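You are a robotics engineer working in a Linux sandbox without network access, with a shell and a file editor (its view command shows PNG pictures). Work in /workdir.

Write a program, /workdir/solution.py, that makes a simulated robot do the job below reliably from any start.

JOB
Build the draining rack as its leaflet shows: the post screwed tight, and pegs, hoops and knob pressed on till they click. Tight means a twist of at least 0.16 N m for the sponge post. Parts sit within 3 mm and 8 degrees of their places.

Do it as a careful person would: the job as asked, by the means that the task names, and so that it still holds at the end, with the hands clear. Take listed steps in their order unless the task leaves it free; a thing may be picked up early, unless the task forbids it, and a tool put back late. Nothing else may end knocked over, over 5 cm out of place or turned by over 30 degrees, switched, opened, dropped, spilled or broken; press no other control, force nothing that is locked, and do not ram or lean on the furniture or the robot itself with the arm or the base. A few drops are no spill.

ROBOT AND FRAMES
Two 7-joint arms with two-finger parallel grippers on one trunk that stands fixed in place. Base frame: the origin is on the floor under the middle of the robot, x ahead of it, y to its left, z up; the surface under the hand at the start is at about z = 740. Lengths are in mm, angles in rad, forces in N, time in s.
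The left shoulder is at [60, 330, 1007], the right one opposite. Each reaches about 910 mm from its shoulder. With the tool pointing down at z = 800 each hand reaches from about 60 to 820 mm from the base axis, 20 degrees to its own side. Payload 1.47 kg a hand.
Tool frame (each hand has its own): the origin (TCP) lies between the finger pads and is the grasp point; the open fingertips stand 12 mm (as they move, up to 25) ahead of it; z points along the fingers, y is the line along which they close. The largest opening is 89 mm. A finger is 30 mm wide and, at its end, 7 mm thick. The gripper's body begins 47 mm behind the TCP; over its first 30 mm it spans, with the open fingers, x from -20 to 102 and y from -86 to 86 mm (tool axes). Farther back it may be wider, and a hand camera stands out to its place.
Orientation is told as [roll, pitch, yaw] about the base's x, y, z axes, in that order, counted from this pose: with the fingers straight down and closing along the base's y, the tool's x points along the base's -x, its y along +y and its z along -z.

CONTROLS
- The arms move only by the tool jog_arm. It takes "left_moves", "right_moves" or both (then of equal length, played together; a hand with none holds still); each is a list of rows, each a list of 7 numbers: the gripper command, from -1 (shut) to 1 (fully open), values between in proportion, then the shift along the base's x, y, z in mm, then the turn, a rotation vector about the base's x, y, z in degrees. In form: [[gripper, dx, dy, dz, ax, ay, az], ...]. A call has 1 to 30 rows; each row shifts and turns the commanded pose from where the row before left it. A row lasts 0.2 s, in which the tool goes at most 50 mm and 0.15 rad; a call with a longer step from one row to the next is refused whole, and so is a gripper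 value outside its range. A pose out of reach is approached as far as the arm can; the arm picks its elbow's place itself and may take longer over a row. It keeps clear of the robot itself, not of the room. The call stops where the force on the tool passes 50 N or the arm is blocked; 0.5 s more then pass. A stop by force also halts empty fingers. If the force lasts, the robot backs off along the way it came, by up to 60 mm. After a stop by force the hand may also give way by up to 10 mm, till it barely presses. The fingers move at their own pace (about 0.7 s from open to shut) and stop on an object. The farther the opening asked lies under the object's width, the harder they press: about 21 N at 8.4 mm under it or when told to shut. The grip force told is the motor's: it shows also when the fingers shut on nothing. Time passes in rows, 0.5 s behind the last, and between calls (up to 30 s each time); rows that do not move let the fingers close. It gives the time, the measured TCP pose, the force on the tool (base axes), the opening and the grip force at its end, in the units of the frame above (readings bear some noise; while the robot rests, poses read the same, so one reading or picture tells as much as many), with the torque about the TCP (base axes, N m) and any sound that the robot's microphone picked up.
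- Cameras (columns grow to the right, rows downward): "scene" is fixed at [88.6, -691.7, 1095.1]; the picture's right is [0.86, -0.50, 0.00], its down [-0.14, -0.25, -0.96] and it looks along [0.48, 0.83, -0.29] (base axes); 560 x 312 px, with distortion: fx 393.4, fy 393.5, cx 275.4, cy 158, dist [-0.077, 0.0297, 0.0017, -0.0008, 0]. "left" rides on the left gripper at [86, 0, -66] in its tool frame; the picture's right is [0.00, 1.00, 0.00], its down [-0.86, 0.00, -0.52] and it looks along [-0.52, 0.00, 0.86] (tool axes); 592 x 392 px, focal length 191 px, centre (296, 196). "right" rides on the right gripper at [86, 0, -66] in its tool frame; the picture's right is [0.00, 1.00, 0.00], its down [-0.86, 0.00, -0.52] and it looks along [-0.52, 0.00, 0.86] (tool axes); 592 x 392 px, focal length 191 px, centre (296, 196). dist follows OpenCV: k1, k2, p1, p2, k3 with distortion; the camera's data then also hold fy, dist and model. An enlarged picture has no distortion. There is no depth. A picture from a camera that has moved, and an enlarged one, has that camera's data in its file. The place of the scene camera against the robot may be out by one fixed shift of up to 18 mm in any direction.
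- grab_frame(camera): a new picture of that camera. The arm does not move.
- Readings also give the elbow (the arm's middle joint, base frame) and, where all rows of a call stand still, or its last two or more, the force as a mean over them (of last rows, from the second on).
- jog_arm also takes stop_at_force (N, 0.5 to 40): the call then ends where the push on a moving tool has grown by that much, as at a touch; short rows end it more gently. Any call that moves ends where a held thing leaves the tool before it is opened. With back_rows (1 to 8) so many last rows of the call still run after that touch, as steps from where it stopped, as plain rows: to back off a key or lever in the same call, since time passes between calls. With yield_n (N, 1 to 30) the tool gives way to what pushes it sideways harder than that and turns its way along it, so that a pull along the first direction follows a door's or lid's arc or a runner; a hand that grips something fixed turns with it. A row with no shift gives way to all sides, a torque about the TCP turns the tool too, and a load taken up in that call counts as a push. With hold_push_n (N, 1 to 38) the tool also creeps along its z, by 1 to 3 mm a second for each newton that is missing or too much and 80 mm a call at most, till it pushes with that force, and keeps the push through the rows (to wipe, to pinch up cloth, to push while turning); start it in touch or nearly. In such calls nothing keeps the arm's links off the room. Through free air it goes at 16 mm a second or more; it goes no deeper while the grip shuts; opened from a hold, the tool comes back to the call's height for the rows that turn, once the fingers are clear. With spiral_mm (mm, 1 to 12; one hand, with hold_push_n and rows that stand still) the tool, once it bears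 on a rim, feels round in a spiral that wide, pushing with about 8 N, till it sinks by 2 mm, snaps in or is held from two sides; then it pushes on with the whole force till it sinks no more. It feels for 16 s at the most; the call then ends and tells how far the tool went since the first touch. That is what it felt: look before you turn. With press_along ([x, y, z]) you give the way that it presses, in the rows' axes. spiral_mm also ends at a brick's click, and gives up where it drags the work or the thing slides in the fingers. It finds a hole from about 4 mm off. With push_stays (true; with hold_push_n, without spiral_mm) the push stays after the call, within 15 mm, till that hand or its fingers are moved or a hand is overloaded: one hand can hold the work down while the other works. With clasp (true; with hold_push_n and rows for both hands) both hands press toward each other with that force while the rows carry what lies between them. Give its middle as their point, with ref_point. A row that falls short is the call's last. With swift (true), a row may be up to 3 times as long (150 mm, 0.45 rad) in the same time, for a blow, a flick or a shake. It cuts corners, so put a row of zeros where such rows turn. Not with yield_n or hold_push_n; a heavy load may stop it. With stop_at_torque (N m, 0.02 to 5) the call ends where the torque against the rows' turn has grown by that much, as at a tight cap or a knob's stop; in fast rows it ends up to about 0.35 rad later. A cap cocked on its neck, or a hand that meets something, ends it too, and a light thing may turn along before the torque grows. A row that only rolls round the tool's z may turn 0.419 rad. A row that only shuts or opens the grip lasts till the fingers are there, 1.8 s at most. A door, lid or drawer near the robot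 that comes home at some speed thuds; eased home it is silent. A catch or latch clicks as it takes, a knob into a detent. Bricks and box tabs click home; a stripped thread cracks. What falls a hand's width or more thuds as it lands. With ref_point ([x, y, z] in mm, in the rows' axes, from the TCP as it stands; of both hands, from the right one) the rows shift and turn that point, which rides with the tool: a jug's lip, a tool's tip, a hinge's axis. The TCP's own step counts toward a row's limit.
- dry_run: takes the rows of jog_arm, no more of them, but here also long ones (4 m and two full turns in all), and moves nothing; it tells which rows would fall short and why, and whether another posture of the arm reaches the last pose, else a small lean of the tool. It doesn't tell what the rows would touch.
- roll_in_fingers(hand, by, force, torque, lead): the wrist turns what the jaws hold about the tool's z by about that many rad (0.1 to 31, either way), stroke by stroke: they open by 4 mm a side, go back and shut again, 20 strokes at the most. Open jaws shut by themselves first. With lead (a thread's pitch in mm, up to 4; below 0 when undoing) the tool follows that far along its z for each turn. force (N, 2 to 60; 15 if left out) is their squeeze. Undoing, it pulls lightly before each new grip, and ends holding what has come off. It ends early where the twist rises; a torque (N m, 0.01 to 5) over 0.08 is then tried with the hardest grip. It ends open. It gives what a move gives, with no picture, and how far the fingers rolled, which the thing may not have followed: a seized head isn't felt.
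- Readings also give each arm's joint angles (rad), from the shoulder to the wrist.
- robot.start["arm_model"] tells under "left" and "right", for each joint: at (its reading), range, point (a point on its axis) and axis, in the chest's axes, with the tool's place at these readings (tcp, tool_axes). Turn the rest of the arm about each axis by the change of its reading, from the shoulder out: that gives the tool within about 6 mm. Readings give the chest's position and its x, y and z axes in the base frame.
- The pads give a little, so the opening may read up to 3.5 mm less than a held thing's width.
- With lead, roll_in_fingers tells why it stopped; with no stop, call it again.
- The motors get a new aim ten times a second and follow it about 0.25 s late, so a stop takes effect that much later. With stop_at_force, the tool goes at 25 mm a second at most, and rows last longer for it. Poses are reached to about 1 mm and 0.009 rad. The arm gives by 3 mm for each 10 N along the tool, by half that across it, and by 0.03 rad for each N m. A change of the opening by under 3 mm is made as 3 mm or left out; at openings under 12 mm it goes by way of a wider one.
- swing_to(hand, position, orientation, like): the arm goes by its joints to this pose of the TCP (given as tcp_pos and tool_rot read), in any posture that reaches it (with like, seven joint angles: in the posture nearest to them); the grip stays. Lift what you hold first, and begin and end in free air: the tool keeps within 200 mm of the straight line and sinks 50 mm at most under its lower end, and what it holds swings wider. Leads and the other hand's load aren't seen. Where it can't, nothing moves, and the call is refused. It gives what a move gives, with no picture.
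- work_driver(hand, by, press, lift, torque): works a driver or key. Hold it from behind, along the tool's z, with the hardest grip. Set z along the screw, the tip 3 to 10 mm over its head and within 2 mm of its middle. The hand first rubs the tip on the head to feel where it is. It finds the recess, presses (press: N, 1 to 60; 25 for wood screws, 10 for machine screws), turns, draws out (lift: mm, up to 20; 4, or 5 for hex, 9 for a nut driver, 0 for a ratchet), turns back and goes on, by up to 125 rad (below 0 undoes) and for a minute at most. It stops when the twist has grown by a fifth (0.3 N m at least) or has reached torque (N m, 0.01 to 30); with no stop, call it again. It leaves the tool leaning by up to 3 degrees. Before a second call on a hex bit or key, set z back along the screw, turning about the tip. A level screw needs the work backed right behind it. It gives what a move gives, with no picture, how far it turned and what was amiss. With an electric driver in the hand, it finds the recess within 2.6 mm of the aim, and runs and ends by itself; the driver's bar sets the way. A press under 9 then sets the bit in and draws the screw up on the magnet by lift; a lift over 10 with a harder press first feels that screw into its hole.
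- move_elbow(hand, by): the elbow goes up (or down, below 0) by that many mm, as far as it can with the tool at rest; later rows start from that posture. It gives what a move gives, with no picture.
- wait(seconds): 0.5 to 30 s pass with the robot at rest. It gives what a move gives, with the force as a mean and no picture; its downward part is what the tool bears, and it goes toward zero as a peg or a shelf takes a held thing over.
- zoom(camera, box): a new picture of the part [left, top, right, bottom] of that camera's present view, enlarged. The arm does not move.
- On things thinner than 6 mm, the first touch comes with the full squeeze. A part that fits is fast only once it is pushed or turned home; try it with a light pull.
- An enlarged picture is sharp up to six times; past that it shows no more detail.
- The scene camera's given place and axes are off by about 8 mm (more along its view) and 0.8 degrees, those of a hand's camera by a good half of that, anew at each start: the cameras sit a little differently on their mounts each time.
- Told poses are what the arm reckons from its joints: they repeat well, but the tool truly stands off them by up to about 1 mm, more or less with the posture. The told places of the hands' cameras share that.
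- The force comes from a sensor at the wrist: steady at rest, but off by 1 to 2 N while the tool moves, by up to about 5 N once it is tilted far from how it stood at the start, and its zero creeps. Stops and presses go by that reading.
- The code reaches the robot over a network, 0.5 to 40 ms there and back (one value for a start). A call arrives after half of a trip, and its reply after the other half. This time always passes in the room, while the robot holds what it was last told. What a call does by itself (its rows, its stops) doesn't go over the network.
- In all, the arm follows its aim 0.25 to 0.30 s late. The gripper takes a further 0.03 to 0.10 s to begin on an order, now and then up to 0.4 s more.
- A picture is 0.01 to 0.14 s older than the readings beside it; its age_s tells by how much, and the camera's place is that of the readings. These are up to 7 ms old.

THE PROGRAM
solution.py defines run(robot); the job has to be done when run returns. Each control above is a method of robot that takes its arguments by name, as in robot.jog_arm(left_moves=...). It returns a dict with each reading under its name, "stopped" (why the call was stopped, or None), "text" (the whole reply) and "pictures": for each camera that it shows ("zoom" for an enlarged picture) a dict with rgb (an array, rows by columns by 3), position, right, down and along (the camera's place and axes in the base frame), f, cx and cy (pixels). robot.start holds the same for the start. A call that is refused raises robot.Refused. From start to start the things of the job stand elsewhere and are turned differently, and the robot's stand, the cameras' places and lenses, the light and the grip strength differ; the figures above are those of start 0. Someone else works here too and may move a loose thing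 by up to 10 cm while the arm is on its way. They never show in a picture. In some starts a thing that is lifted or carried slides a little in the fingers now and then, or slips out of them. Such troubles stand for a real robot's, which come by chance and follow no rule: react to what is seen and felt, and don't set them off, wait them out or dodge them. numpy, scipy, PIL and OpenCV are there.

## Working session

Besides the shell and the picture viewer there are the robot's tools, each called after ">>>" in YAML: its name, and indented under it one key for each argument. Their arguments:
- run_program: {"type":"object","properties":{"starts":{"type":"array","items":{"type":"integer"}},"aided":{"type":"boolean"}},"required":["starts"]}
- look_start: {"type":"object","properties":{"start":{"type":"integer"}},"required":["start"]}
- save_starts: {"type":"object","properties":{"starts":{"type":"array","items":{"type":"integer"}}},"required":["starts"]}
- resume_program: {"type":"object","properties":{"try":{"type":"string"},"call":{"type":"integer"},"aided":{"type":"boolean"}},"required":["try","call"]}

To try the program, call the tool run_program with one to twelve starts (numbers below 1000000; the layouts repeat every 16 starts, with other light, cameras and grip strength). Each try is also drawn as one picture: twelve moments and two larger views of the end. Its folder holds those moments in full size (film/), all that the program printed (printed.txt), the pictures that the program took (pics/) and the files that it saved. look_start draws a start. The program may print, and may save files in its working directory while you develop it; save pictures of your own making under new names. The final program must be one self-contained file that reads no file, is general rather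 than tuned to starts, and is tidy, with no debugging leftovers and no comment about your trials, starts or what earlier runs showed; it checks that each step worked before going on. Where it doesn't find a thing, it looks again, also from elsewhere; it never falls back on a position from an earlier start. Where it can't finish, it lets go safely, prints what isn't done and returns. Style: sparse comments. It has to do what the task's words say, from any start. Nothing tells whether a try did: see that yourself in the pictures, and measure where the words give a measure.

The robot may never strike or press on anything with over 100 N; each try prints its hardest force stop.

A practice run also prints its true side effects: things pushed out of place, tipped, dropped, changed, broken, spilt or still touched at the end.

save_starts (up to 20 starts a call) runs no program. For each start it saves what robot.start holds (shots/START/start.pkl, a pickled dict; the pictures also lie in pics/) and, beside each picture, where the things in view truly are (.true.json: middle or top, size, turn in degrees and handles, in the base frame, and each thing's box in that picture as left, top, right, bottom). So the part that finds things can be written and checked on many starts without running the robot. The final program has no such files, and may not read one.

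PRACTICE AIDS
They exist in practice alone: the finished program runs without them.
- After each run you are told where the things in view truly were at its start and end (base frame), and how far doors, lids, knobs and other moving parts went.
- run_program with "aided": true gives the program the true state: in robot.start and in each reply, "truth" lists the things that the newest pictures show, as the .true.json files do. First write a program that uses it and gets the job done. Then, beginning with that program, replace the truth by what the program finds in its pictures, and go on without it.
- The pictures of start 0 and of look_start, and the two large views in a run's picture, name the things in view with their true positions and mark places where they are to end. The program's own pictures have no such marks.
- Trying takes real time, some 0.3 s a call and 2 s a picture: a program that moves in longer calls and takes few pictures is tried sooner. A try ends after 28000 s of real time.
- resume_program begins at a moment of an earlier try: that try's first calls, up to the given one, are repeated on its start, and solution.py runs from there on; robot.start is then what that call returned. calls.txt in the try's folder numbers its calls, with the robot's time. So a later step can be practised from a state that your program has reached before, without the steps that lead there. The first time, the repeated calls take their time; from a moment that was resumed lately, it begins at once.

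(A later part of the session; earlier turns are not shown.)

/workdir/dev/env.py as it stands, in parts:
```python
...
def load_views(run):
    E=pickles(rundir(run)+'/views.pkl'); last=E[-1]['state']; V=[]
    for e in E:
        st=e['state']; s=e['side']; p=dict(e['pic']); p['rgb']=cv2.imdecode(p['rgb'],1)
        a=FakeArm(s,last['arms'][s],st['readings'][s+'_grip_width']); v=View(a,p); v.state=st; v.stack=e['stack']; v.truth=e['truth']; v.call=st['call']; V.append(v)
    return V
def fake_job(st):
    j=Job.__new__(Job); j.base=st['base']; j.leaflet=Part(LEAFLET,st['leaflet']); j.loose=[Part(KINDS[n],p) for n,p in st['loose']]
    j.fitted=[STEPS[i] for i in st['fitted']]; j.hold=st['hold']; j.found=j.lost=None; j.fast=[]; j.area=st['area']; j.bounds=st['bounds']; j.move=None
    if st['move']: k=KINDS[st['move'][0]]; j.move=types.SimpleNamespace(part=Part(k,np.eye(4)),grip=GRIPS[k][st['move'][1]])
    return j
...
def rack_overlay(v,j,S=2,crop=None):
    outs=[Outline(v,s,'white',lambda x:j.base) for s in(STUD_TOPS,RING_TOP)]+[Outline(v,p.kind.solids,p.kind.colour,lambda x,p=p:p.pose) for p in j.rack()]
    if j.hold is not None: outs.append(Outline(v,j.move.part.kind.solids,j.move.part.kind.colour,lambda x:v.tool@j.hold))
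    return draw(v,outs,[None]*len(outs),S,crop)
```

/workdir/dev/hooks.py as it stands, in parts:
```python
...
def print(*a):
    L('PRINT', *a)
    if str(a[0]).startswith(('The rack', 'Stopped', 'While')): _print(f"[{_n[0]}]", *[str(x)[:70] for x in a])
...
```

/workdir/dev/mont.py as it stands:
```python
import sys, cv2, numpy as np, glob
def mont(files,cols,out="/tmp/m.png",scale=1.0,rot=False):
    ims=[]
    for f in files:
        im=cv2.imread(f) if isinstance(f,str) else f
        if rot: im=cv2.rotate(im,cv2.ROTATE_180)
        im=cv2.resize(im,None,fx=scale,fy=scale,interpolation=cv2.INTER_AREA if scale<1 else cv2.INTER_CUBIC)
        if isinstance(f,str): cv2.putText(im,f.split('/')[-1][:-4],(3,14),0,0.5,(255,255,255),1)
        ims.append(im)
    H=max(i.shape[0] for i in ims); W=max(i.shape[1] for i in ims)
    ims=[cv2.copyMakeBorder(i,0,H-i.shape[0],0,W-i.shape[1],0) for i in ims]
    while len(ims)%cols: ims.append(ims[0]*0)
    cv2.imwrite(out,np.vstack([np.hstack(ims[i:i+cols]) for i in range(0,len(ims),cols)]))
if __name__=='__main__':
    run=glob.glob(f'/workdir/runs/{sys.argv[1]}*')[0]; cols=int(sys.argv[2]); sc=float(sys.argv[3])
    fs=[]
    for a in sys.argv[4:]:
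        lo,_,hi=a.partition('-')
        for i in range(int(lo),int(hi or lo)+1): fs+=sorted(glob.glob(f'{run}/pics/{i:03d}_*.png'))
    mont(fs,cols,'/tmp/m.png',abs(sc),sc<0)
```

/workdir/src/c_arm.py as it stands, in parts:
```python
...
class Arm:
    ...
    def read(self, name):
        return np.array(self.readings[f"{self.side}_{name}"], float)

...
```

```bash
cd /workdir && cat src/a_math.py src/b_shapes.py src/c_arm.py
```

```text
"""Builds the draining rack. Lengths are in mm; poses are 4x4 matrices in the robot's base frame."""
from contextlib import suppress
from dataclasses import dataclass, replace
from functools import lru_cache

import cv2
import numpy as np
from scipy.spatial import ConvexHull
from scipy.spatial.transform import Rotation

TABLE = 740.0
X, Y, Z = np.eye(3)
DOWN = np.diag([-1.0, 1.0, -1.0])
inv = np.linalg.inv
norm = np.linalg.norm


class Trouble(Exception):
    """A step did not work out."""


# ---------------------------------------------------------------- poses

def frame(rotation, position):
    rotation = np.asarray(rotation, float)
    pose = np.zeros(rotation.shape[:-2] + (4, 4))
    pose[..., :3, :3], pose[..., :3, 3], pose[..., 3, 3] = rotation, position, 1
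    return pose


def shift(x=0.0, y=0.0, z=0.0):
    return frame(np.eye(3), (x, y, z))


def spin(vector):
    return Rotation.from_rotvec(vector).as_matrix()


def turn(axis, degrees):
    return frame(spin(np.multiply.outer(np.radians(degrees), axis)), 0)


def about(point, degrees):
    """A turn about the upright line through a point."""
    centre = frame(np.broadcast_to(np.eye(3), np.shape(point) + (3,)), point)
    return centre @ turn(Z, degrees) @ inv(centre)


def nudge(six):
    return frame(spin(six[3:]), six[:3])


def apply(pose, points):
    return points @ np.swapaxes(pose[..., :3, :3], -1, -2) + (pose[..., None, :3, 3] if np.ndim(points) > 1 else pose[..., :3, 3])


def unit(vector):
    return vector / np.maximum(norm(vector, axis=-1, keepdims=True), 1e-9)


def turn_between(a, b):
    return Rotation.from_matrix(b[..., :3, :3] @ np.swapaxes(a[..., :3, :3], -1, -2)).as_rotvec()


def angle_between(a, b):
    return np.degrees(np.arccos(np.clip(np.sum(a * b, -1), -1, 1)))


def wrap(angle, period=2 * np.pi):
    return (angle + period / 2) % period - period / 2


def split(pose):
    """A tool pose as position, lean from straight down (two numbers) and twist."""
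    along = pose[..., :3, 2]
    axis = np.cross(-Z, along)
    lean = unit(axis) * np.arctan2(norm(axis, axis=-1), -along[..., 2])[..., None]
    rest = spin(-lean) @ pose[..., :3, :3] @ DOWN
    twist = np.arctan2(rest[..., 1, 0], rest[..., 0, 0])
    return np.concatenate([pose[..., :3, 3], lean[..., :2], twist[..., None]], -1)


def join(six):
    flat = np.reshape(six, (-1, 6))
    rotation = spin(flat[:, 3:] * [1, 1, 0]) @ spin(flat[:, 3:] * Z) @ DOWN
    return frame(rotation, flat[:, :3]).reshape(np.shape(six)[:-1] + (4, 4))


# ---------------------------------------------------------------- shapes: lists of convex solids, each given by its corners

def lathe(bottom, top, radius, top_radius=None, x=0.0, y=0.0, sides=36):
    angles = np.arange(sides) * 2 * np.pi / sides
    ring = np.c_[np.cos(angles), np.sin(angles), np.zeros(sides)] * (1 + (np.pi / sides) ** 2 / 3)
    return np.vstack([ring * radius + (x, y, bottom), ring * (top_radius or radius) + (x, y, top)])


def box(xs, ys, zs):
    return np.array([(x, y, z) for x in xs for y in ys for z in zs], float)


def rod(start, end, radius):
    along = unit(np.subtract(end, start, dtype=float))
    across = unit(np.cross(along, X if abs(along[0]) < 0.9 else Y))
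    pose = frame(np.array([across, np.cross(along, across), along]).T, start)
    return apply(pose, lathe(0, norm(np.subtract(end, start)), radius, sides=20))


def placed(pose, solids):
    return [apply(pose, solid) for solid in solids]


def fingertip(opening):
    return np.sqrt(55 ** 2 - (35.47 - (89 - opening) / 2) ** 2) - 30.04


def finger_solids(opening):
    tip, inner = fingertip(opening) - 0.55, opening / 2 + 0.4
    pad = [(side * (12.85 + 2.7 * np.cos(a)), z + way * 2.7 * np.sin(a))
           for side in (-1, 1) for way, z in ((1, tip - 2.7), (-1, tip - 36.3)) for a in np.linspace(0, np.pi / 2, 4)]
    return ([np.array([(x, side * y, z) for x, z in pad for y in (inner, inner + 6.6)]) for side in (-1, 1)]
            + [box((-7.6, 7.6), (side * (inner + 2), side * (inner + 13.4)), (tip - 36, tip - 11)) for side in (-1, 1)])


def gripper_solids(opening):
    tip, inner = fingertip(opening), opening / 2
    solids = finger_solids(opening) + [np.vstack([box((-22, 22), (-51, 51), [-42]), box((-37, 37), (-51, 51), (-85, -150))])]
    for side in (-1, 1):
        solids.append(np.vstack([box((-18, 18), (side * (inner + 3), side * (inner + 25)), [tip - 42]),
                                 box((-18, 18), (side * 15, side * (inner + 46)), (tip - 66, tip - 86))]))
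    return solids


WRIST = [box((78, 106), (-14, 14), (-94, -62)), rod((92, 0, -78), (37, 0, -122), 8), box((-56, -33), (-20, 20), (-117, -80)),
         lathe(-290, -150, 46, sides=16)]

PEG_STUDS = [(x, 57) for x in (-118, -72, -26, 20)]
HOOP_STUDS = [(x, -25) for x in (-118, -84, -50, -16)]
POST_STUD, RING = (94, 51), (94, -37)
FLOOR = 12.0
TRAY = box((-139, 139), (-81, 81), (0, 16))
STUD_TOPS = ([lathe(23.3, 23.4, 5, None, x, y, 24) for x, y in PEG_STUDS]
             + [lathe(21.9, 22, 4, None, x, y + side, 24) for x, y in HOOP_STUDS for side in (-35, 35)])
RING_TOP = [lathe(21.1, 21.2, 33.5, None, *RING, 60)]
RELIEF = ([box((-139, 139), (-81, 81), (0, FLOOR))] + STUD_TOPS + RING_TOP + [lathe(FLOOR, 26, 6, None, *POST_STUD)]
          + [box((side * 135, side * 139), (-81, 81), (0, 16)) for side in (-1, 1)]
          + [box((-139, 139), (side * 77, side * 81), (0, 16)) for side in (-1, 1)])
LEAFLET_LEAN = np.radians(29)


def hoop_solids():
    arch = [(0, 13 + 22 * np.cos(a), 52.7 + 22 * np.sin(a)) for a in np.linspace(0, np.pi / 2, 5)]
    line = [(0, 35, 15), *arch, *[(0, -y, z) for _, y, z in arch[::-1]], (0, -35, 15)]
    return ([lathe(0, 15.5, 9.2, y=y) for y in (-35, 35)] + [box((-5.5, 5.5), (-35, 35), (3, 14))]
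            + [rod(a, b, 2.8) for a, b in zip(line, line[1:])])


def six_pins():
    return [lathe(9.3, 14.3, 2.6, None, 19.2 * np.cos(a), 19.2 * np.sin(a), 16) for a in np.arange(6) * np.pi / 3]


def vanes(bottom, top):
    return [box((-24.5, 24.5), (-1, 1), (bottom, top)), box((-1, 1), (-24.5, 24.5), (bottom, top))]


@dataclass(eq=False)
class Kind:
    """A kind of part. Its frame lies in the middle of its underside, z up as it is fitted."""
    name: str
    colour: str
    solids: list
    tilts: tuple            # how it can rest on the table: degrees about its y axis, the usual way first
    folds: int = 0          # how many turns about z look alike; 0 if it is round
    marks: list = None      # details that show its turn
    mouth: tuple = None     # height and radius of the opening that tells its ends apart

    @property
    def height(self):
        return np.vstack(self.solids)[:, 2].max()

    @property
    def overturn(self):
        return shift(z=self.height) @ turn(Y, 180)

    def rest(self, tilt):
        corners = apply(turn(Y, tilt), np.vstack(self.solids))
        return shift(-(corners[:, 0].min() + corners[:, 0].max()) / 2, 0, TABLE - corners[:, 2].min()) @ turn(Y, tilt)

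    def turns(self, tilt, step):
        if tilt % 180:
            return np.arange(0, 360, step)
        return np.arange(0, 360 / self.folds, step) if self.folds else np.zeros(1)


BASE = Kind("base", "grey", [TRAY], (0,), 2)
PEG = Kind("cup peg", "green", [lathe(0, 15.4, 13.2), lathe(15.4, 70, 7.3, 5.9), lathe(70, 81.2, 4)], (96.1, 0))
TIP = Kind("peg tip", "red", [lathe(0, 14.6, 9.2), lathe(14.6, 18.5, 9.2, 6.9)], (0, 90, 180), mouth=(0, 4.4))
HOOP = Kind("plate hoop", "blue", hoop_solids(), (0, 95.6), 2)
POST = Kind("sponge post", "steel", [lathe(0, 17, 15), lathe(17, 50, 9), lathe(50, 91, 6.4), lathe(91, 111.5, 3.8)], (96.9, 0))
DISH = Kind("sponge dish", "orange", [lathe(0, 15, 30, sides=60)], (0, 90, 180), mouth=(15, 27))
HANGER = Kind("brush hanger", "yellow", [lathe(0, 9.3, 23.4, sides=60), *six_pins()], (0, 90, 180), 6, six_pins())
KNOB = Kind("knob", "black", [lathe(0, 20, 10.5)], (0, 90, 180), mouth=(0, 4.2))
BEAKER = Kind("cutlery beaker", "blue", [lathe(0, 80, 29, sides=60)], (0, 90, 180), mouth=(80, 26.5))
DIVIDER = Kind("cutlery divider", "green", [lathe(0, 3, 25, sides=60), *vanes(3, 75), lathe(75, 96, 7.75)], (0, 90), 4, vanes(74, 75))
LEAFLET = Kind("leaflet", "white", [box((z * np.tan(LEAFLET_LEAN) - 4, 190), (-212, 212), (0, z + 12)) for z in range(0, 250, 12)], (0,))
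KIT = {BEAKER: 1, DIVIDER: 1, HOOP: 4, PEG: 4, TIP: 4, DISH: 1, HANGER: 1, KNOB: 1, POST: 1}


@dataclass(eq=False)
class Seat:
    """A part's place on the base."""
    kind: Kind
    pose: np.ndarray
    entry: float            # how far above its place the part meets the rack
    click: bool = False


STEPS = ([Seat(PEG, shift(x, y, FLOOR), 11.5, True) for x, y in PEG_STUDS]
         + [Seat(TIP, shift(x, y, 83), 11) for x, y in PEG_STUDS]
         + [Seat(HOOP, shift(x, y, FLOOR), 10, True) for x, y in HOOP_STUDS]
         + [Seat(POST, shift(*POST_STUD, FLOOR), 12), Seat(DISH, shift(*POST_STUD, 62), 62),
            Seat(HANGER, shift(*POST_STUD, 104), 20), Seat(KNOB, shift(*POST_STUD, 113), 11, True),
            Seat(BEAKER, shift(*RING, FLOOR), 9.2), Seat(DIVIDER, shift(*RING, 16), 76)])


@dataclass(eq=False)
class Part:
    kind: Kind
    pose: np.ndarray
    astray: bool = False    # it rests on or against something, not on the bare table

    @property
    def solids(self):
        return placed(self.pose, self.kind.solids)

    @property
    def middle(self):
        corners = np.vstack(self.solids)
        return (corners.min(0) + corners.max(0)) / 2


# ---------------------------------------------------------------- the arms

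ROW_SHIFT, ROW_TURN, ROW_ROLL = 46.0, 0.14, 0.4
FOLDED, STRETCH = 230.0, 647.0      # from the shoulder to the wrist
LENS = frame(np.array([[0, 1, 0], [-0.85574, 0, -0.5174], [-0.5174, 0, 0.85574]]).T, (86, 0, -66))


def duration(change):
    """How many rows a change of position, lean and twist takes."""
    return np.maximum(norm(change[..., :3], axis=-1) / ROW_SHIFT, 1.1 * norm(change[..., 3:], axis=-1) / ROW_TURN)


def paced(way, slowness=1.0):
    """Poses along a way, one row apart."""
    way = np.array(way)
    clock = np.r_[0, np.cumsum(duration(np.diff(way, axis=0)) * slowness + 1e-6)]
    ticks = np.linspace(0, clock[-1], int(clock[-1] + 0.98) + 1)
    return join(np.stack([np.interp(ticks, clock, column) for column in way.T], 1))


class Arm:
    def __init__(self, robot, readings, side):
        self.robot, self.readings, self.side = robot, readings, side
        self.outward = 1 if side == "left" else -1
        model = robot.start["arm_model"][side]
        chest = frame(np.array(readings["chest axes"]).T, readings["chest position"])
        self.zero, self.limits = np.array(model["at"]), np.array(model["range"])
        self.pivots = apply(chest, np.array(model["point"]))
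        self.axes = unit(np.array(model["axis"]) @ chest[:3, :3].T)
        self.tool = chest @ frame(np.array(model["tool_axes"]).T, model["tcp"])
        self.asked = 89.0
        self.lens = robot.start["pictures"][side]
        self.stand, self.mount, self.drift = np.eye(4), np.eye(4), np.eye(4)
        self.white = np.full(3, 200.0)
        self.idle = np.zeros(3)         # the force that was read before the last touch
        self.heard = ""
        self.home = None                # the joint angles that it first rested at

    def read(self, name):
        return np.array(self.readings[f"{self.side}_{name}"], float)

    @property
    def told(self):
        return frame(Rotation.from_euler("xyz", self.read("tool_rot")).as_matrix() @ DOWN, self.read("tcp_pos"))

    @property
    def pose(self):
        told = self.told
        return self.stand @ frame(self.drift[:3, :3] @ told[:3, :3], self.drift[:3, 3] + told[:3, 3])

    @property
    def opening(self):
        return float(self.read("grip_width"))

    @property
    def roll(self):
        return self.read("joint angles")[6] * self.outward

    @property
    def contorted(self):
        joints = self.read("joint angles")
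        return joints[5] < 0 or abs(joints[[0, 2, 4]]).max() > 2.2

    def wrist(self, poses):
        flange, along = apply(poses, -247 * Z), poses[..., :3, 2]
        inward = self.pivots[0] - flange
        return flange + 76 * unit(inward - along * np.sum(inward * along, -1, keepdims=True))

    def forward(self, joints):
        """Tool pose, joint axes and joint places for a batch of joint angles."""
        chain, axes, pivots = np.tile(np.eye(4), (len(joints), 1, 1)), [], []
        for axis, pivot, angle in zip(self.axes, self.pivots, (joints - self.zero).T):
            axes.append(chain[:, :3, :3] @ axis)
            pivots.append(apply(chain, pivot))
            rotation = spin(np.outer(angle, axis))
            chain = chain @ frame(rotation, pivot - rotation @ pivot)
        return chain @ self.tool, np.stack(axes, 1), np.stack(pivots, 1)

    def follow(self, paths, joints):
        """Joint angles at the ends of a batch of paths, and the least room (rad) left to a joint's limit."""
        joints = np.broadcast_to(joints, (len(paths), 7)).copy()
        room = np.full(len(paths), np.inf)
        for step in range(paths.shape[1]):
            goal = paths[:, step]
            for _ in range(3):
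                pose, axes, pivots = self.forward(joints)
                error = np.hstack([(goal - pose)[:, :3, 3] / 300, turn_between(pose, goal)])
                jacobian = np.dstack([np.cross(axes, pose[:, None, :3, 3] - pivots) / 300, axes])
                gain = jacobian.transpose(0, 2, 1) @ jacobian + 1e-3 * np.eye(6)
                joints += np.clip((jacobian @ np.linalg.solve(gain, error[..., None]))[..., 0], -0.5, 0.5)
            left = np.minimum(joints - self.limits[:, 0], self.limits[:, 1] - joints).min(1)
            span = norm(pivots[:, 4] - pivots[:, 0], axis=1)
            left = np.minimum(left, np.minimum((STRETCH - span) / 60, (span - FOLDED) / 200))
            room = np.minimum(room, np.where(norm(error, axis=1) > 0.02, -1, left))
        return joints, room

    def course(self, goals):
        """Where the tool is and its change to some goal poses, twisting the way round that the last joint allows."""
        start = split(self.pose)
        change = split(goals) - start
        bearings = [np.arctan2(*(apply(pose, -150 * Z) - self.pivots[0])[..., 1::-1].T) for pose in (self.pose, goals)]
        roll = self.roll + bearings[0] - bearings[1]
        change[..., 5] = wrap(roll + change[..., 5]) - roll
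        return start, change

    def strain(self, goals):
        """A cost for coming down on each goal from above; infinite where the joints don't allow it."""
        start, change = self.course(shift(z=110) @ goals)
        paths = join(start + change[:, None] * np.linspace(0, 1, 9)[1:, None])
        joints, _ = self.follow(paths[:, :-1], self.read("joint angles"))
        _, room = self.follow(np.stack([paths[:, -1], shift(z=55) @ goals, goals], 1), joints)
        return np.where(room > 0.08, 3 * np.maximum(0.4 - room, 0) + 0.06 * abs(change[:, 5]), np.inf)

    def line(self, goal, rows=1):
        start, change = self.course(goal)
        return join(start + change * np.linspace(0, 1, max(rows, int(duration(change)) + 1) + 1)[:, None])

    def rows(self, path):
        if len(path) < 2:
            return []
        steps = np.hstack([np.diff(path[:, :3, 3], axis=0), np.degrees(turn_between(path[:-1], path[1:]))])
        return [[self.asked / 44.5 - 1, *step] for step in steps.tolist()]

    def rolls(self, to):
        """Rows that only roll the wrist, until its last joint stands at this angle."""
        count = int(abs(to - self.roll) / ROW_ROLL) + 1
        return self.rows(self.pose @ turn(Z, np.degrees(np.linspace(0, self.roll - to, count + 1))))

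    def call(self, name, **arguments):
        try:
            reply = getattr(self.robot, name)(**arguments)
        except self.robot.Refused as refusal:
            raise Trouble(f"{name} was refused: {refusal}") from None
        self.readings.update(reply)
        self.heard += str(reply.get("heard") or "")
        return reply

    def jog(self, rows, **options):
        """Plays rows and tells why they were stopped, if they were."""
        for first in range(0, len(rows), 30):
            stopped = self.call("jog_arm", **{f"{self.side}_moves": rows[first:first + 30]}, **options)["stopped"]
            if stopped:
                return stopped
        return None

    def reaches(self, path):
        """Whether the arm would get to the end of a path, if need be after lifting its elbow."""
        rows = self.rows(path[np.unique(np.linspace(0, len(path) - 1, 25).round().astype(int))])

        def falls_short():
            return bool(rows) and f" {len(rows)} (" in self.call("dry_run", **{f"{self.side}_moves": rows})["text"]

        if not falls_short():
            return True
        self.call("move_elbow", hand=self.side, by=300)
        return not falls_short()

    def move(self, goal, rows=1, **options):
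        return self.jog(self.rows(self.line(goal, rows)), **options)

    def rest(self):
        """Brings the joints back to their resting posture, with the tool where it is."""
        joints = self.read("joint angles")
        if self.home is None:
            self.home = joints
        if abs(joints - self.home).max() > 0.9:
            with suppress(Trouble):
                self.call("swing_to", hand=self.side, position=self.read("tcp_pos").tolist(),
                          orientation=self.read("tool_rot").tolist(), like=self.home.tolist())

    def grip(self, opening):
        self.asked = float(np.clip(opening, 0, 89))
        self.move(self.pose)

    def lower(self, by, force, step=2.0):
        """Goes straight down until the push has grown by this force; tells whether it has."""
        goal, self.idle = shift(z=-by) @ self.pose, self.read("contact_force")
        touched = self.move(goal, int(by / step) + 1, stop_at_force=force)
        short = (self.pose - goal)[2, 3]
        if not touched and short > 3:       # the arm's aim now lies below the tool
            self.move(shift(z=short) @ self.pose)
        return bool(touched)

    def bear(self, force, depth):
        """Pushes down step by step, giving way to the sides, up to a force, a depth or a click; then eases off."""
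        start, sent, self.heard = self.pose, np.zeros(6), ""
        for _ in range(int(force + depth) // 2 + 4):
            excess = self.read("contact_force") - self.idle - (force + 1) * Z
            if self.heard or excess[2] > -1 or (start - self.pose)[2, 3] > depth:
                break
            step = np.r_[np.clip(excess * (0.35, 0.35, 0.8), -2.5, 2.5), np.degrees(turn_between(self.pose, start))]
            if self.jog([[self.asked / 44.5 - 1, *step.tolist()]]):
                return
            sent += step
        gone = np.r_[(self.pose - start)[:3, 3], np.degrees(turn_between(start, self.pose))]
        self.jog([[self.asked / 44.5 - 1, *((gone - sent) / 2).tolist()]] * 2)

    def twist(self, point):
        """The torque (N m) that the hand feels about the upright line through a point."""
        self.call("wait", seconds=0.5)
        return self.read("ft_torque")[2] + np.cross(self.pose[:3, 3] - point, self.read("contact_force"))[2] / 1000

    def look(self, points=None, margin=0):
        """A picture from this hand; given some points, an enlarged one of them and of what lies within a margin of them."""
        if points is None:
            view = View(self, self.call("grab_frame", camera=self.side)["pictures"][self.side])
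        else:
            seen, size = apply(inv(self.pose @ LENS @ self.mount), points), np.array(self.lens["rgb"].shape[1::-1])
            scale = self.lens["f"] / np.maximum(seen[:, 2:], 40)
            low, high = ((seen[:, :2] - margin) * scale).min(0), ((seen[:, :2] + margin) * scale).max(0)
            half = size / 2 * np.clip(((high - low) / size).max(), 0.3, 1)
            centre = np.clip((low + high + size) / 2, half, size - half)
            view = View(self, self.call("zoom", camera=self.side, box=np.r_[centre - half, centre + half].tolist())["pictures"]["zoom"])
        tool, told = view.told @ inv(LENS), self.told
        self.drift = frame(tool[:3, :3] @ told[:3, :3].T, (tool - told)[:3, 3])
        return view


def move_both(arms, goals):
    count = max(len(arm.line(goal)) - 1 for arm, goal in zip(arms, goals))
    rows = {f"{arm.side}_moves": arm.rows(arm.line(goal, count)) for arm, goal in zip(arms, goals)}
    for first in range(0, count, 30):
        if arms[0].call("jog_arm", **{name: moves[first:first + 30] for name, moves in rows.items()})["stopped"]:
            return
```

```bash
cd /workdir && cat dev/lg.sh; dev/lg.sh 024_start35 566 640 | cut -c1-220 | head -90
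```

```text
#!/bin/bash
# lg.sh RUN FROM TO [grep -v pattern]: the log between two calls
awk -F'[][ ]' -v a=$2 -v b=$3 '$2>=a && $2<=b' /workdir/runs/$1*/log.txt | grep -Ev "${4:-stock|stop_at_f=7 .*w [0-9.]+ +$}" | sed -E 's/^\[([0-9]+) [0-9]+\]/\1/; s/  */ /g; s/\[ /[/g; s/ \]/]/g; s/\. / /g; s/\.\]/]/g; s/ \((left|right) hand\)//; s/stop_at_f=/f/' | cut -c1-${W:-150}
566 sight_rack q 0.81 n 1700 [-0.1 0.4 0.4 -0.1]
566 TILT q 0.62 [0 -0 0] [0.2 -0]
566 sits q 0.79 n 215 [0.1 -0.4 -0.1]
566 STEP 12 sponge post
566 draw_near
566 MOVE sponge post [503.9 -347.8 756.1] right lean 45- skew 0 cost 6.4 [516 -296 740]
571 sight_part q 0.44 n 283 [-0.1 -2.1 1.6]
577 grip 0 18.1 27.3 [509 -351.2 771.7] [0.2 0 0.5]
577 put_down
580 sight_load q 0.74/0.74 [1.5 -0.1 0.2] [0.1 0.7 -0]
582 r 11 f3 [536.9 -296.9 786.2] F [-0.6 0.4 -0.7] w 18.1 row 8: TOUCH 
583 grip 32 31.6 0.0 [536.9 -296.9 786.2] [-0.7 0.3 -0.9]
586 draw_near
586 MOVE sponge post [516 -296 795.8] right lean 0+ skew 0 cost 2.0 final
589 sight_part q 0.81 n 157 [0.3 -1.3]
595 grip 0 12.7 27.5 [516.1 -297.3 819.8] [-0.3 0.1 -0.3]
595 insert
601 sight_rack q 0.86 n 297 [-0.3 -1.7 -0.3 -0.4]
605 sight_load q 0.64/0.76 [-3 0.1 0.3] [-0.1 5.3 0]
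608 r 10 f2.5 [688.4 -183.1 845.6] F [0 0.4 -0.6] w 12.7 row 3: TOUCH 
614 bear 8 [0.4 -0.2 14.3 -0.3 -0.1] -> [0.9 -0.1 14.4 0.2 -0] F [0.6 0 1.4] 
614 14.3:4(0.5) 14.3:8(1.8) 14.3:8(0.8) 14.3:8(0.7) 14.3:9(0.9) 14.4:1(0.6)
618 r 10 f2.5 [690.6 -182.6 845.7] F [-0.2 0.2 -0.8] w 12.7 row 4: TOUCH 
622 bear 8 [1.9 0.1 14.4 0.2 -0] -> [2.2 0 14.4 0.2 -0] F [0 0.2 0.7] 
622 14.4:3(1.1) 14.4:7(1.5) 14.4:9(1.8) 14.4:1(0.2)
626 r 10 f2.5 [688.9 -184.9 845.7] F [-0.2 0.1 -0.6] w 12.7 row 3: TOUCH 
630 bear 8 [0.8 -1.9 14.4 -0.2 -0.2] -> [1.5 -1.8 14.3 -0.3 0.3] F [-0.1 0.9 1.8] 
630 14.4:4(1.1) 14.1:8(2.7) 14.1:9(1.9) 14.3:2(0.9)
634 r 10 f2.5 [688.1 -183.9 845.6] F [0.3 0.5 -0.6] w 12.7 row 3: TOUCH 
638 bear 8 [-0.5 -1.1 14.3 0.2 -0] -> [-0.7 -2.1 14.4 -0.2 0.3] F [-0.1 0.1 1.1] 
638 14.3:4(0.9) 14.2:7(2.2) 14.2:9(1.4) 14.4:1(0.1)
```

```bash
cd /workdir && dev/lg.sh 024_start35 566 1340 | grep -E 'sight|peek|MOVE|PRINT|grip|candid|put_down|set_aside|insert|screw|twist' | head -70; dev/lg.sh 024_start35 566 1340 | grep -E 'bear' | awk '{print $1,$4,$5,$6,$7,$8,"->",$10,$11,$12}' | tr '\n' ';' | cut -c1-3500
```

```text
566 sight_rack q 0.81 n 1700 [-0.1 0.4 0.4 -0.1]
566 MOVE sponge post [503.9 -347.8 756.1] right lean 45- skew 0 cost 6.4 [516 -296 740]
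571 sight_part q 0.44 n 283 [-0.1 -2.1 1.6]
577 grip 0 18.1 27.3 [509 -351.2 771.7] [0.2 0 0.5]
577 put_down
580 sight_load q 0.74/0.74 [1.5 -0.1 0.2] [0.1 0.7 -0]
583 grip 32 31.6 0.0 [536.9 -296.9 786.2] [-0.7 0.3 -0.9]
586 MOVE sponge post [516 -296 795.8] right lean 0+ skew 0 cost 2.0 final
589 sight_part q 0.81 n 157 [0.3 -1.3]
595 grip 0 12.7 27.5 [516.1 -297.3 819.8] [-0.3 0.1 -0.3]
595 insert
601 sight_rack q 0.86 n 297 [-0.3 -1.7 -0.3 -0.4]
605 sight_load q 0.64/0.76 [-3 0.1 0.3] [-0.1 5.3 0]
665 sight_rack q 0.89 n 291 [-0.2 0.2 -0.2 0.1]
669 sight_load q 0.70/0.70 [0.5 -0.1 -0.5] [0.1 1.7 -0]
729 sight_rack q 0.88 n 291 [0 -0.2 -0.1 0.1]
733 sight_load q 0.73/0.73 [0 -0 -0] [-0 -0 -0]
886 PRINT sponge post: the sponge post does not go onto its seat
888 set_aside
888 put_down
891 sight_load q 0.55/0.74 [1 -0 -0.5] [0.1 2 -0]
894 grip 27 26.7 0.2 [438.4 41.5 822.9] [-0.4 -0.2 -0.5]
897 MOVE sponge post [438 42 795.8] right lean 0+ skew 0 cost 2.0 final
900 sight_part q 0.28 n 160 [-0.8 -0.1]
909 candidates [('1.47', [432.0, 50.0, 796.0], [0.0, 0.0, 10.0], 0), ('1.43', [432.0, 51.0, 798.0], [-0.0, -0.0, 10.0], 1)]
918 candidates [('1.61', [431.0, 50.0, 796.0], [0.0, 0.0, 10.0], 0), ('1.31', [426.0, 50.0, 794.0], [1.0, 0.0, 10.0], 1), ('0.63', [363.0, 49.0, 796.0
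918 PRINT found sponge post [431.2 49.8 795.8] [0 0 10] False
918 MOVE sponge post [431.2 49.8 795.8] right lean 0+ skew 0 cost 2.0 final
921 sight_part q 0.74 n 161 [0 -0.3]
927 grip 0 12.7 28.2 [431.6 50.1 819.1] [-0.2 -0.3 -0.2]
927 insert
933 sight_rack q 0.90 n 284 [0.1 -0.2 0.2 0]
937 sight_load q 0.21/0.64 [-10 -0 -9.2] [0.2 16.8 -0]
995 sight_rack q 0.89 n 282 [0.3 -0 -0.1 0.1]
999 sight_load q 0.18/0.44 [0 -0 0] [-0 0 0]
1057 sight_rack q 0.89 n 281 [-0.2 0.2 -0 -0]
1061 sight_load q 0.27/0.50 [0 -0 0] [-0 0 0]
1212 PRINT sponge post: the sponge post does not go onto its seat
1214 set_aside
1214 put_down
1217 sight_load q 0.10/0.30 [0 -0 0] [-0 0 0]
1220 grip 27 26.7 0.0 [412.5 -129.1 839.3] [-0.2 -0.6 -0.4]
1223 MOVE sponge post [414 -130 795.8] right lean 0+ skew 0 cost 2.0 final
1226 sight_part q 0.30 n 161 [2.2 -0.6]
1235 candidates [('1.67', [438.0, -142.0, 796.0], [-0.0, -0.0, 10.0], 1), ('1.62', [438.0, -142.0, 796.0], [0.0, 0.0, 10.0], 0), ('0.32', [580.0, -192
1244 candidates [('1.59', [438.0, -142.0, 794.0], [0.0, -0.0, 10.0], 1), ('1.55', [438.0, -142.0, 796.0], [0.0, 0.0, 10.0], 0), ('0.65', [372.0, -187.
1244 PRINT found sponge post [437.9 -142.2 795.8] [0 0 10] False
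1244 MOVE sponge post [437.9 -142.2 795.8] right lean 0+ skew 0 cost 2.1 final
1247 sight_part q 0.79 n 161 [-0.1 0.1]
1253 grip 0 12.7 28.6 [437.9 -142.1 819] [-0.1 -0.8 0.4]
1253 insert
1259 sight_rack q 0.87 n 333 [0.6 -0.2 0.2 -0.1]
1263 sight_load q 0.88/0.88 [0 0 -0.1] [0.2 0.2 0]
1270 screw
1271 twist -0.030 roll 2.39
1273 grip 30 29.7 0.1 [689.1 -184.2 833.7] [-0.2 -0.4 -0.2]
1277 grip 0 12.7 28.1 [688.3 -183.8 835.2] [-0.6 -0.7 0.1]
1278 twist 0.000 roll 2.36
1280 grip 30 29.7 0.1 [688.8 -184.8 834.2] [-0.5 -0.4 -0.1]
1284 grip 0 12.7 28.1 [689.5 -184.6 834.9] [0.8 1.1 0]
1285 twist 0.010 roll 2.34
1287 grip 30 30.0 0.1 [689.6 -184.3 833.6] [0.1 -0.4 0]
1291 grip 0 12.7 27.6 [689.6 -184.4 833.7] [-2.9 -1.1 0.5]
1292 twist 0.010 roll 2.31
1294 twist 0.020 roll -2.29
1295 grip 30 30.0 0.1 [689.7 -184.2 832.6] [-0.4 -0.3 -0.3]
1299 grip 0 12.7 27.9 [689 -184 832.9] [-0.5 -1.6 0.5]
1300 twist -0.010 roll 2.32
1302 twist 0.050 roll -2.29
1303 grip 27 26.7 0.0 [689.8 -183.5 831.6] [-0.4 -0.3 0.1]
614 [0.4 -0.2 14.3 -0.3 -0.1] -> [0.9 -0.1 14.4;622 [1.9 0.1 14.4 0.2 -0] -> [2.2 0 14.4;630 [0.8 -1.9 14.4 -0.2 -0.2] -> [1.5 -1.8 14.3;638 [-0.5 -1.1 14.3 0.2 -0] -> [-0.7 -2.1 14.4;645 [-2.1 -0.6 14.4 -0 -0.1] -> [-1.7 -0.5 14.4;653 [-1 0.6 14.6 0.2 0.4] -> [-0.6 0.7 14.5;661 [0.5 0.7 14.4 0.1 0] -> [0.6 1.4 14.4;676 [0.1 0.2 14.1 -0 -0] -> [0.2 0.4 14.3;684 [1.6 0.7 14.2 -0.2 0.1] -> [2.1 0.6 14.2;692 [0.8 -2.1 14.1 0.2 0.3] -> [0.1 -2.2 14.2;701 [-0.5 -1.3 14.3 -0.2 -0.4] -> [-0.1 -1.5 14.2;709 [-2.2 0.7 14.4 -0.1 -0.2] -> [-1.9 0.7 14.3;717 [-1.1 1.2 14.5 0.2 0.4] -> [-0.6 1 14.5;725 [1.1 1.7 14.3 -0.1 -0.1] -> [1.6 1.9 14.3;740 [0.7 0.2 14.4 -0.1 -0.1] -> [1 0.3 14.3;748 [2.4 0.7 14.3 -0.2 -0.2] -> [2.7 1.1 14.5;756 [2 -1.9 13.9 -0.3 -0.1] -> [1.3 -1.9 14.3;764 [-0.5 -2.4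 14.4 -0.1 0.1] -> [-0 -2.4 14.3;773 [-1.3 0.2 14.5 -0.2 -0.2] -> [-1.3 0.1 14.5;781 [-0.8 1.7 14.5 0.1 0.3] -> [-1.3 1.4 14.5;789 [2.1 1.5 14.3 -0.1 -0.2] -> [2.2 1.4 14.3;796 [3.9 -1.2 13.8 0.1 0.6] -> [4.3 -1.2 13.8;804 [2.9 -2.6 14 -0.1 -0.1] -> [3.4 -2.5 14;812 [2.2 -4.2 13.9 0.2 0.2] -> [2.7 -3.4 14.3;820 [1 -4.9 14 -0 0.4] -> [0.6 -5.4 14.1;829 [-2 -2.7 14.4 0 -0.2] -> [-1.6 -3 14.3;837 [-2.2 -2.5 14.3 0.1 -0] -> [-2.1 -2.5 14.3;845 [-3.5 0.5 14.6 -0.2 -0.3] -> [-2.3 0.4 14.5;853 [-2.9 2.4 14.5 0 -0] -> [-2.5 2.5 14.5;861 [-1.7 3.5 14.5 -0.2 0] -> [-1.2 3.7 14.5;869 [-0 4.2 14.6 0.1 0.1] -> [-0.1 3.8 14.6;877 [1.6 2.7 14.5 -0.1 0.3] -> [1.9 2.7 14.5;885 [3.3 2.2 14.3 0.1 -0.3] -> [2.6 1.9 14.4;944 [-0.4 0.4 10 -0.1 -0.1] -> [-0.1 1.2 10.1;953 [1.5 0.5 10.1 -0.2 -0] -> [1.4 0.5 10.1;962 [0.5 -2.6 9.9 0.2 0.3] -> [0.8 -2.5 9.8;970 [-0.4 -1.5 10 -0.2 0.3] -> [-0.5 -1.6 10;977 [-1.5 -0.5 9.9 -0.2 -0] -> [-1.2 -0.4 9.9;984 [-0.4 0.9 10.1 -0.1 -0] -> [-0.3 1.1 10;991 [1.6 1.3 9.9 -0.3 0.4] -> [1 1.5 9.8;1006 [0.5 0.4 10.1 -0.1 -0.3] -> [0.7 0.4 10.1;1014 [2.2 0.1 10.3 -0.2 0.1] -> [2.1 0.1 10.2;1021 [0.2 -1.1 10.2 0.2 -0] -> [0.3 -1.2 10.2;1028 [-1.2 -0.7 10.3 0.2 -0] -> [-1.1 -0.8 10.3;1036 [-1.4 -0.5 10 -0.3 0.2] -> [-1 -0.5 10;1044 [-0.2 1.5 10.3 -0.1 -0.2] -> [0.1 1.7 10.3;1053 [1.3 1.3 10.2 -0.2 0.4] -> [1.5 1.5 10.2;1068 [0.2 1.2 10.1 0.1 -0.4] -> [-0.1 0.9 10.1;1077 [1.7 -0.3 10.6 0.2 0.3] -> [0.6 -0.1 10.2;1086 [1 -1.1 10.1 -0.1 0] -> [1.5 -0.8 10;1094 [-0.5 -1.5 10.1 -0.2 0.1] -> [-0.6 -1.5 10.1;1102 [-1.6 0.1 10 -0.2 0.1] -> [-1.2 -0 10.1;1110 [-0.9 1.2 10.1 0.2 0.4] -> [-0.8 1.5 10.1;1118 [1.4 1.6 10.3 -0.2 -0] -> [0.9 1.3 9.9;1125 [4 -0.6 11.2 -0 0.1] -> [3.3 0.3 11.2;1133 [3.2 -2.1 11.1 0.1 0.1] -> [2.6 -1.7 10.8;1140 [1.4 -2.7 10.4 0.1 0.4] -> [1.2 -2.5 10.2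;1147 [0.8 -3.4 10 -0.1 -0.3] -> [1.1 -3.3 10;1155 [-2.4 -2.4 9.9 0 -0.2] -> [-2.1 -2.4 10;1164 [-2.8 -1.5 10.2 -0.2 0.2] -> [-1.9 -1.3 10;1172 [-2.6 -0.4 10.2 0.1 0.2] -> [-3.5 -0.3 10.3;1179 [-1.4 1.9 9.8 -0.4 0] -> [-1.5 2 9.8;1187 [-1.3 2.9 9.3 -0 0.4] -> [-1.2 2.9 9.3;1195 [0.6 3.6 9.9 -0.1 0] -> [0.2 3.5 9.7;1203 [2.7 3.4 10.9 -0.1 -0.2] -> [1.5 4.4 10.2;1211 [3.5 1.7 11 -0.2 0.1] -> [2.8 1.5 11;1270 [0 0 5.5 -0.3 -0.2] -> [0.3 0 5.5;
```

```bash
cd /workdir && cat src/d_vision.py; cat dev/env.py
```

```text
# ---------------------------------------------------------------- pictures

EDGE_WEIGHTS = {"green": (-1, 1, 0), "red": (1, -1, 0), "orange": (1, -0.5, -0.5), "yellow": (0.5, 0.5, -1), "blue": (-1, 0, 1),
                "grey": (-0.3, -0.4, -0.2), "black": (-0.3, -0.4, -0.2), "white": (0.3, 0.4, 0.2)}
HUES = {"red": (1.2, -0.17), "orange": (0.58, -0.6), "yellow": (0.12, -0.8), "green": (-0.46, -0.8), "blue": (-0.33, 0.5)}


def ramp(value, zero, one):
    return np.clip((value - zero) / (one - zero), 0, 1)


class View:
    """A picture from a hand's camera."""

    def __init__(self, arm, picture):
        self.arm, self.rgb = arm, picture["rgb"]
        self.f, self.centre = picture["f"], np.array([picture["cx"], picture["cy"]]) - 0.5
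        u, _, v = np.linalg.svd(np.array([picture["right"], picture["down"], picture["along"]]).T)
        self.told = frame(u @ v, picture["position"])
        self.opening = arm.opening
        self.smooth = cv2.GaussianBlur(self.rgb.astype(np.float32), (0, 0), 0.7)

    @property
    def pose(self):
        return self.arm.stand @ self.told @ self.arm.mount

    @property
    def tool(self):
        return self.arm.stand @ self.told @ inv(LENS)

    def pixels(self, points):
        return points[..., :2] / np.maximum(points[..., 2:], 5) * self.f + self.centre

    def project(self, points):
        return self.pixels(apply(inv(self.pose), points))

    def contains(self, pixels, border=3):
        return ((pixels > border) & (pixels < np.array(self.rgb.shape[1::-1]) - 1 - border)).all(-1)

    def cover(self, solids, grow=0):
        """The pixels that these solids cover."""
        mask, to_camera = np.zeros(self.rgb.shape[:2], np.uint8), inv(self.pose)
        for solid in solids:
            corners = apply(to_camera, solid)
            if corners[:, 2].max() > 5:
                cv2.fillConvexPoly(mask, cv2.convexHull(np.round(self.pixels(corners) * 8).astype(np.int32)), 1, shift=3)
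        return cv2.dilate(mask, disc(grow))

    def hand(self):
        return self.cover(placed(self.tool, gripper_solids(self.opening)), 2 + self.f / 100)

    def shows(self, colour):
        """How much each pixel looks like this colour, from 0 to 1; "thing" is whatever is not table, floor or wall."""
        rgb = self.smooth / np.float32(self.arm.white) + 0.03
        light, chroma = rgb.mean(2), np.log(rgb[..., ::2] / rgb[..., 1:2])
        depth = norm(chroma, axis=2)

        def hue(nominal, tolerance):
            return ramp(angle_between(unit(chroma), unit(np.array(nominal))), tolerance + 10, tolerance)

        if colour in HUES:
            return hue(HUES[colour], 25 if colour == "blue" else 10) * ramp(depth / norm(HUES[colour]), 0.2, 0.5)
        if colour in ("grey", "black"):
            return (ramp(light, 0.8, 0.68) if colour == "grey" else ramp(light, 0.65, 0.45)) * ramp(depth, 0.5, 0.3)
        ground = cv2.medianBlur(np.uint8(np.clip(light * 150, 0, 255)), 2 * int(self.f / 20) + 1) / 150
        grain = ramp(cv2.GaussianBlur(abs(light - ground) / (ground + 0.05), (0, 0), self.f / 160), 0.02, 0.08)
        if colour == "steel":
            return grain * ramp(cv2.dilate(depth, disc(2)), 0.35, 0.22) * ramp(cv2.GaussianBlur(light, (0, 0), 2), 0.5, 0.65)
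        return np.maximum(ramp(light, 0.6, 0.45), np.maximum(grain, ramp(depth, 0.2, 0.35)) * (1 - hue((0.5, -0.85), 15) * ramp(depth, 0.1, 0.2)))


def disc(radius):
    return cv2.getStructuringElement(cv2.MORPH_ELLIPSE, (2 * int(radius) + 1,) * 2)


def sample(image, pixels):
    pixels = np.float32(pixels).reshape(len(pixels), -1, 2)
    return cv2.remap(image, pixels[..., 0], pixels[..., 1], cv2.INTER_LINEAR, borderMode=cv2.BORDER_REPLICATE)


class Outline:
    """The outline of some solids in one view. place(x) gives their pose for the parameters x of a fit."""

    def __init__(self, view, solids, colour, place, hidden=None, error=0.15):
        self.view, self.solids, self.place, self.error = view, solids, place, error
        self.hidden = view.hand() if hidden is None else hidden
        self.image = view.smooth @ np.float32(EDGE_WEIGHTS[colour]) if colour in EDGE_WEIGHTS else view.smooth

    def to_camera(self, x):
        return inv(self.view.pose) @ self.place(x)

    def trace(self, x):
        """Points on the visible outline, their pixels and the outward normals there."""
        view, to_camera = self.view, self.to_camera(x)
        self.scale = view.f / max(apply(to_camera, np.mean([s.mean(0) for s in self.solids], 0))[2], 50)
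        points, normals, union = [], [], np.zeros(view.rgb.shape[:2], np.uint8)
        for solid in self.solids:
            pixels = view.pixels(apply(to_camera, solid))
            order = cv2.convexHull(np.float32(pixels), returnPoints=False)[:, 0]
            cv2.fillConvexPoly(union, np.round(pixels[order] * 8).astype(np.int32), 1, shift=3)
            order = np.r_[order, order[0]]
            sides = np.diff(pixels[order], axis=0)
            length = np.r_[0, np.cumsum(norm(sides, axis=1))]
            at = np.linspace(0, length[-1], int(np.clip(length[-1] / max(2, self.scale), 6, 300)), endpoint=False) + 1e-3
            points.append(np.stack([np.interp(at, length, column) for column in solid[order].T], 1))
            normals.append(unit(sides[np.searchsorted(length[:-1], at) - 1][:, ::-1] * (1, -1)))
        points, normals = np.vstack(points), np.vstack(normals)
        pixels = view.pixels(apply(to_camera, points))
        seen = (view.contains(pixels) & (sample(union, np.round(pixels + 1.6 * normals))[:, 0] == 0)
                & (sample(self.hidden, np.round(pixels))[:, 0] == 0))
        return points[seen], pixels[seen], normals[seen]

    def match(self, x, reach):
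        """Looks for an edge within reach (mm) of each outline point."""
        self.points, pixels, self.normals = self.trace(x)
        self.edges, self.strength = pixels, np.zeros(len(pixels))
        if not len(pixels):
            return
        reach = max(2, round(reach * self.scale))
        steps = np.arange(-reach - 1, reach + 1.1, 0.5)
        values = sample(self.image, pixels[:, None] + self.normals[:, None] * steps[:, None])
        drop, steps = values[:, :-4] - values[:, 4:], steps[2:-2]
        if drop.ndim == 3:
            drop = norm(drop, axis=2) / 2
        best = np.argmax(drop * np.exp(-0.5 * (steps / reach) ** 2), 1).clip(1, len(steps) - 2)
        before, self.strength, after = (drop[np.arange(len(best)), best + k] for k in (-1, 0, 1))
        peak = np.clip(0.5 * (before - after) / np.minimum(before - 2 * self.strength + after, -1e-6), -1, 1)
        self.edges = pixels + self.normals * (steps[best] + 0.5 * peak)[:, None]

    def misfit(self, x):
        pixels = self.view.pixels(apply(self.to_camera(x), self.points))
        return ((pixels - self.edges) * self.normals).sum(1) / self.scale

    def agrees(self, x):
        return (self.strength > 5) & (abs(self.misfit(x)) < max(0.5, 0.8 / self.scale))


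def fit(outlines, spread, reaches=(4, 2, 1)):
    """Parameters, each expected within its spread of zero, that lay the outlines on edges; and the share that lies on one."""
    spread, x = np.array(spread, float), np.zeros(len(spread))
    for reach in reaches:
        for outline in outlines:
            outline.match(x * spread, reach)

        def misfit(x):
            return np.concatenate([outline.misfit(x * spread) for outline in outlines])

        trust = np.concatenate([np.clip(o.strength / 10 - 0.3, 0, 1) / (len(o.points) + 15) / o.error ** 2 for o in outlines])
        now = misfit(x)
        slope = np.array([misfit(x + 0.01 * e) - now if e @ spread else 0 * now for e in np.eye(len(x))]).T / 0.01
        step = np.zeros(len(x))
        for width in reach / np.array([1, 2, 3, 4, 4, 4]):
            weight = trust / (1 + ((now + slope @ step) / width) ** 2) ** 2
            step = -np.linalg.solve(slope.T * weight @ slope + np.eye(len(x)), slope.T @ (weight * now) + x)
        x = x + step
    agree = np.concatenate([outline.agrees(x * spread) for outline in outlines])
    return x * spread, agree.sum() / (len(agree) + 4)


import glob,sys,types,pickle,time
sys.path.insert(0,'/workdir/dev')
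for _f in sorted(glob.glob('/workdir/src/[a-z]_*.py')): exec(compile(open(_f).read(),_f,'exec'))
from mont import mont
np.set_printoptions(precision=2,suppress=True,linewidth=190)
KINDS={k.name:k for k in KIT}
class FakeArm:
    def __init__(s,side,st=None,opening=89):
        s.side=side; s.mount=s.stand=np.eye(4); s.white=None; s.opening=opening
        if st: s.__dict__.update(st)
def pickles(path):
    out=[]
    with open(path,'rb') as f:
        while True:
            try: out.append(pickle.load(f))
            except EOFError: return out
def rundir(run): return glob.glob(f'/workdir/runs/{run}*')[0]
def load_views(run):
    E=pickles(rundir(run)+'/views.pkl'); last=E[-1]['state']; V=[]
    for e in E:
        st=e['state']; s=e['side']; p=dict(e['pic']); p['rgb']=cv2.imdecode(p['rgb'],1)
        a=FakeArm(s,last['arms'][s],st['readings'][s+'_grip_width']); v=View(a,p); v.state=st; v.stack=e['stack']; v.truth=e['truth']; v.call=st['call']; V.append(v)
    return V
def fake_job(st):
    j=Job.__new__(Job); j.base=st['base']; j.leaflet=Part(LEAFLET,st['leaflet']); j.loose=[Part(KINDS[n],p) for n,p in st['loose']]
    j.fitted=[STEPS[i] for i in st['fitted']]; j.hold=st['hold']; j.found=j.lost=None; j.fast=[]; j.area=st['area']; j.bounds=st['bounds']; j.move=None
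    if st['move']: k=KINDS[st['move'][0]]; j.move=types.SimpleNamespace(part=Part(k,np.eye(4)),grip=GRIPS[k][st['move'][1]])
    return j
def draw(view,outs,xs,S=1,crop=None):
    im=cv2.resize(view.rgb[...,::-1],None,fx=S,fy=S,interpolation=cv2.INTER_CUBIC); allp=[]
    for o,x in zip(outs,xs):
        if o.view is not view: continue
        o.match(x,1); ok=o.agrees(x); px=(view.pixels(apply(o.to_camera(x),o.points))+.5)*S-.5; allp+=list(px)
        for (u,v),k in zip(px,ok):
            if 0<=u<im.shape[1]-1 and 0<=v<im.shape[0]-1: cv2.circle(im,(int(round(u)),int(round(v))),S//3,(255,255,0) if k else (255,0,255),-1)
    if crop and allp:
        a=np.maximum(np.min(allp,0)-crop,0).astype(int); b=(np.max(allp,0)+crop).astype(int); im=im[a[1]:b[1],a[0]:b[0]]
    return im
def show_parts(view,parts,S=1,crop=None):
    return draw(view,[Outline(view,p.kind.solids,p.kind.colour,lambda x,p=p:p.pose) for p in parts],[None]*len(parts),S,crop)
def real_job(S):
    j=fake_job(S); j.clutter=cv2.imdecode(S['clutter'],0); j.arms=[]; rd=dict(S['readings'])
    for side in('left','right'):
        a=Arm.__new__(Arm); a.side=side; a.readings=rd; a.outward=1 if side=='left' else -1
        a.zero,a.limits,a.pivots,a.axes,a.tool,_=S['model'][side]; a.__dict__.update(S['arms'][side]); j.arms.append(a)
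    j.planner=Planner(j.arms); j.busy=None; return j
def rack_overlay(v,j,S=2,crop=None):
    outs=[Outline(v,s,'white',lambda x:j.base) for s in(STUD_TOPS,RING_TOP)]+[Outline(v,p.kind.solids,p.kind.colour,lambda x,p=p:p.pose) for p in j.rack()]
    if j.hold is not None: outs.append(Outline(v,j.move.part.kind.solids,j.move.part.kind.colour,lambda x:v.tool@j.hold))
    return draw(v,outs,[None]*len(outs),S,crop)
```

```bash
cd /workdir && cat > /tmp/a.py <<'E'
exec(open('/workdir/dev/env.py').read())
V=load_views('024_start35')
vs=[v for v in V if 'sight_load' not in v.stack and v.call in (605,669,937,999,1263,891,580)]
print([(v.call,v.stack[:2]) for v in vs])
ims=[]
for v in vs[1:]:
    j=fake_job(v.state)
    ims.append(rack_overlay(v,j,1))
mont(ims,3)
E
python3 /tmp/a.py; cat dev/mont.py
```

```text
[(580, ['put_down', 'fill']), (605, ['insert', 'fill']), (669, ['insert', 'fill']), (891, ['put_down', 'set_aside']), (937, ['insert', 'fill']), (999, ['insert', 'fill']), (1263, ['insert', 'fill'])]
import sys, cv2, numpy as np, glob
def mont(files,cols,out="/tmp/m.png",scale=1.0,rot=False):
    ims=[]
    for f in files:
        im=cv2.imread(f) if isinstance(f,str) else f
        if rot: im=cv2.rotate(im,cv2.ROTATE_180)
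        im=cv2.resize(im,None,fx=scale,fy=scale,interpolation=cv2.INTER_AREA if scale<1 else cv2.INTER_CUBIC)
        if isinstance(f,str): cv2.putText(im,f.split('/')[-1][:-4],(3,14),0,0.5,(255,255,255),1)
        ims.append(im)
    H=max(i.shape[0] for i in ims); W=max(i.shape[1] for i in ims)
    ims=[cv2.copyMakeBorder(i,0,H-i.shape[0],0,W-i.shape[1],0) for i in ims]
    while len(ims)%cols: ims.append(ims[0]*0)
    cv2.imwrite(out,np.vstack([np.hstack(ims[i:i+cols]) for i in range(0,len(ims),cols)]))
if __name__=='__main__':
    run=glob.glob(f'/workdir/runs/{sys.argv[1]}*')[0]; cols=int(sys.argv[2]); sc=float(sys.argv[3])
    fs=[]
    for a in sys.argv[4:]:
        lo,_,hi=a.partition('-')
        for i in range(int(lo),int(hi or lo)+1): fs+=sorted(glob.glob(f'{run}/pics/{i:03d}_*.png'))
    mont(fs,cols,'/tmp/m.png',abs(sc),sc<0)
```

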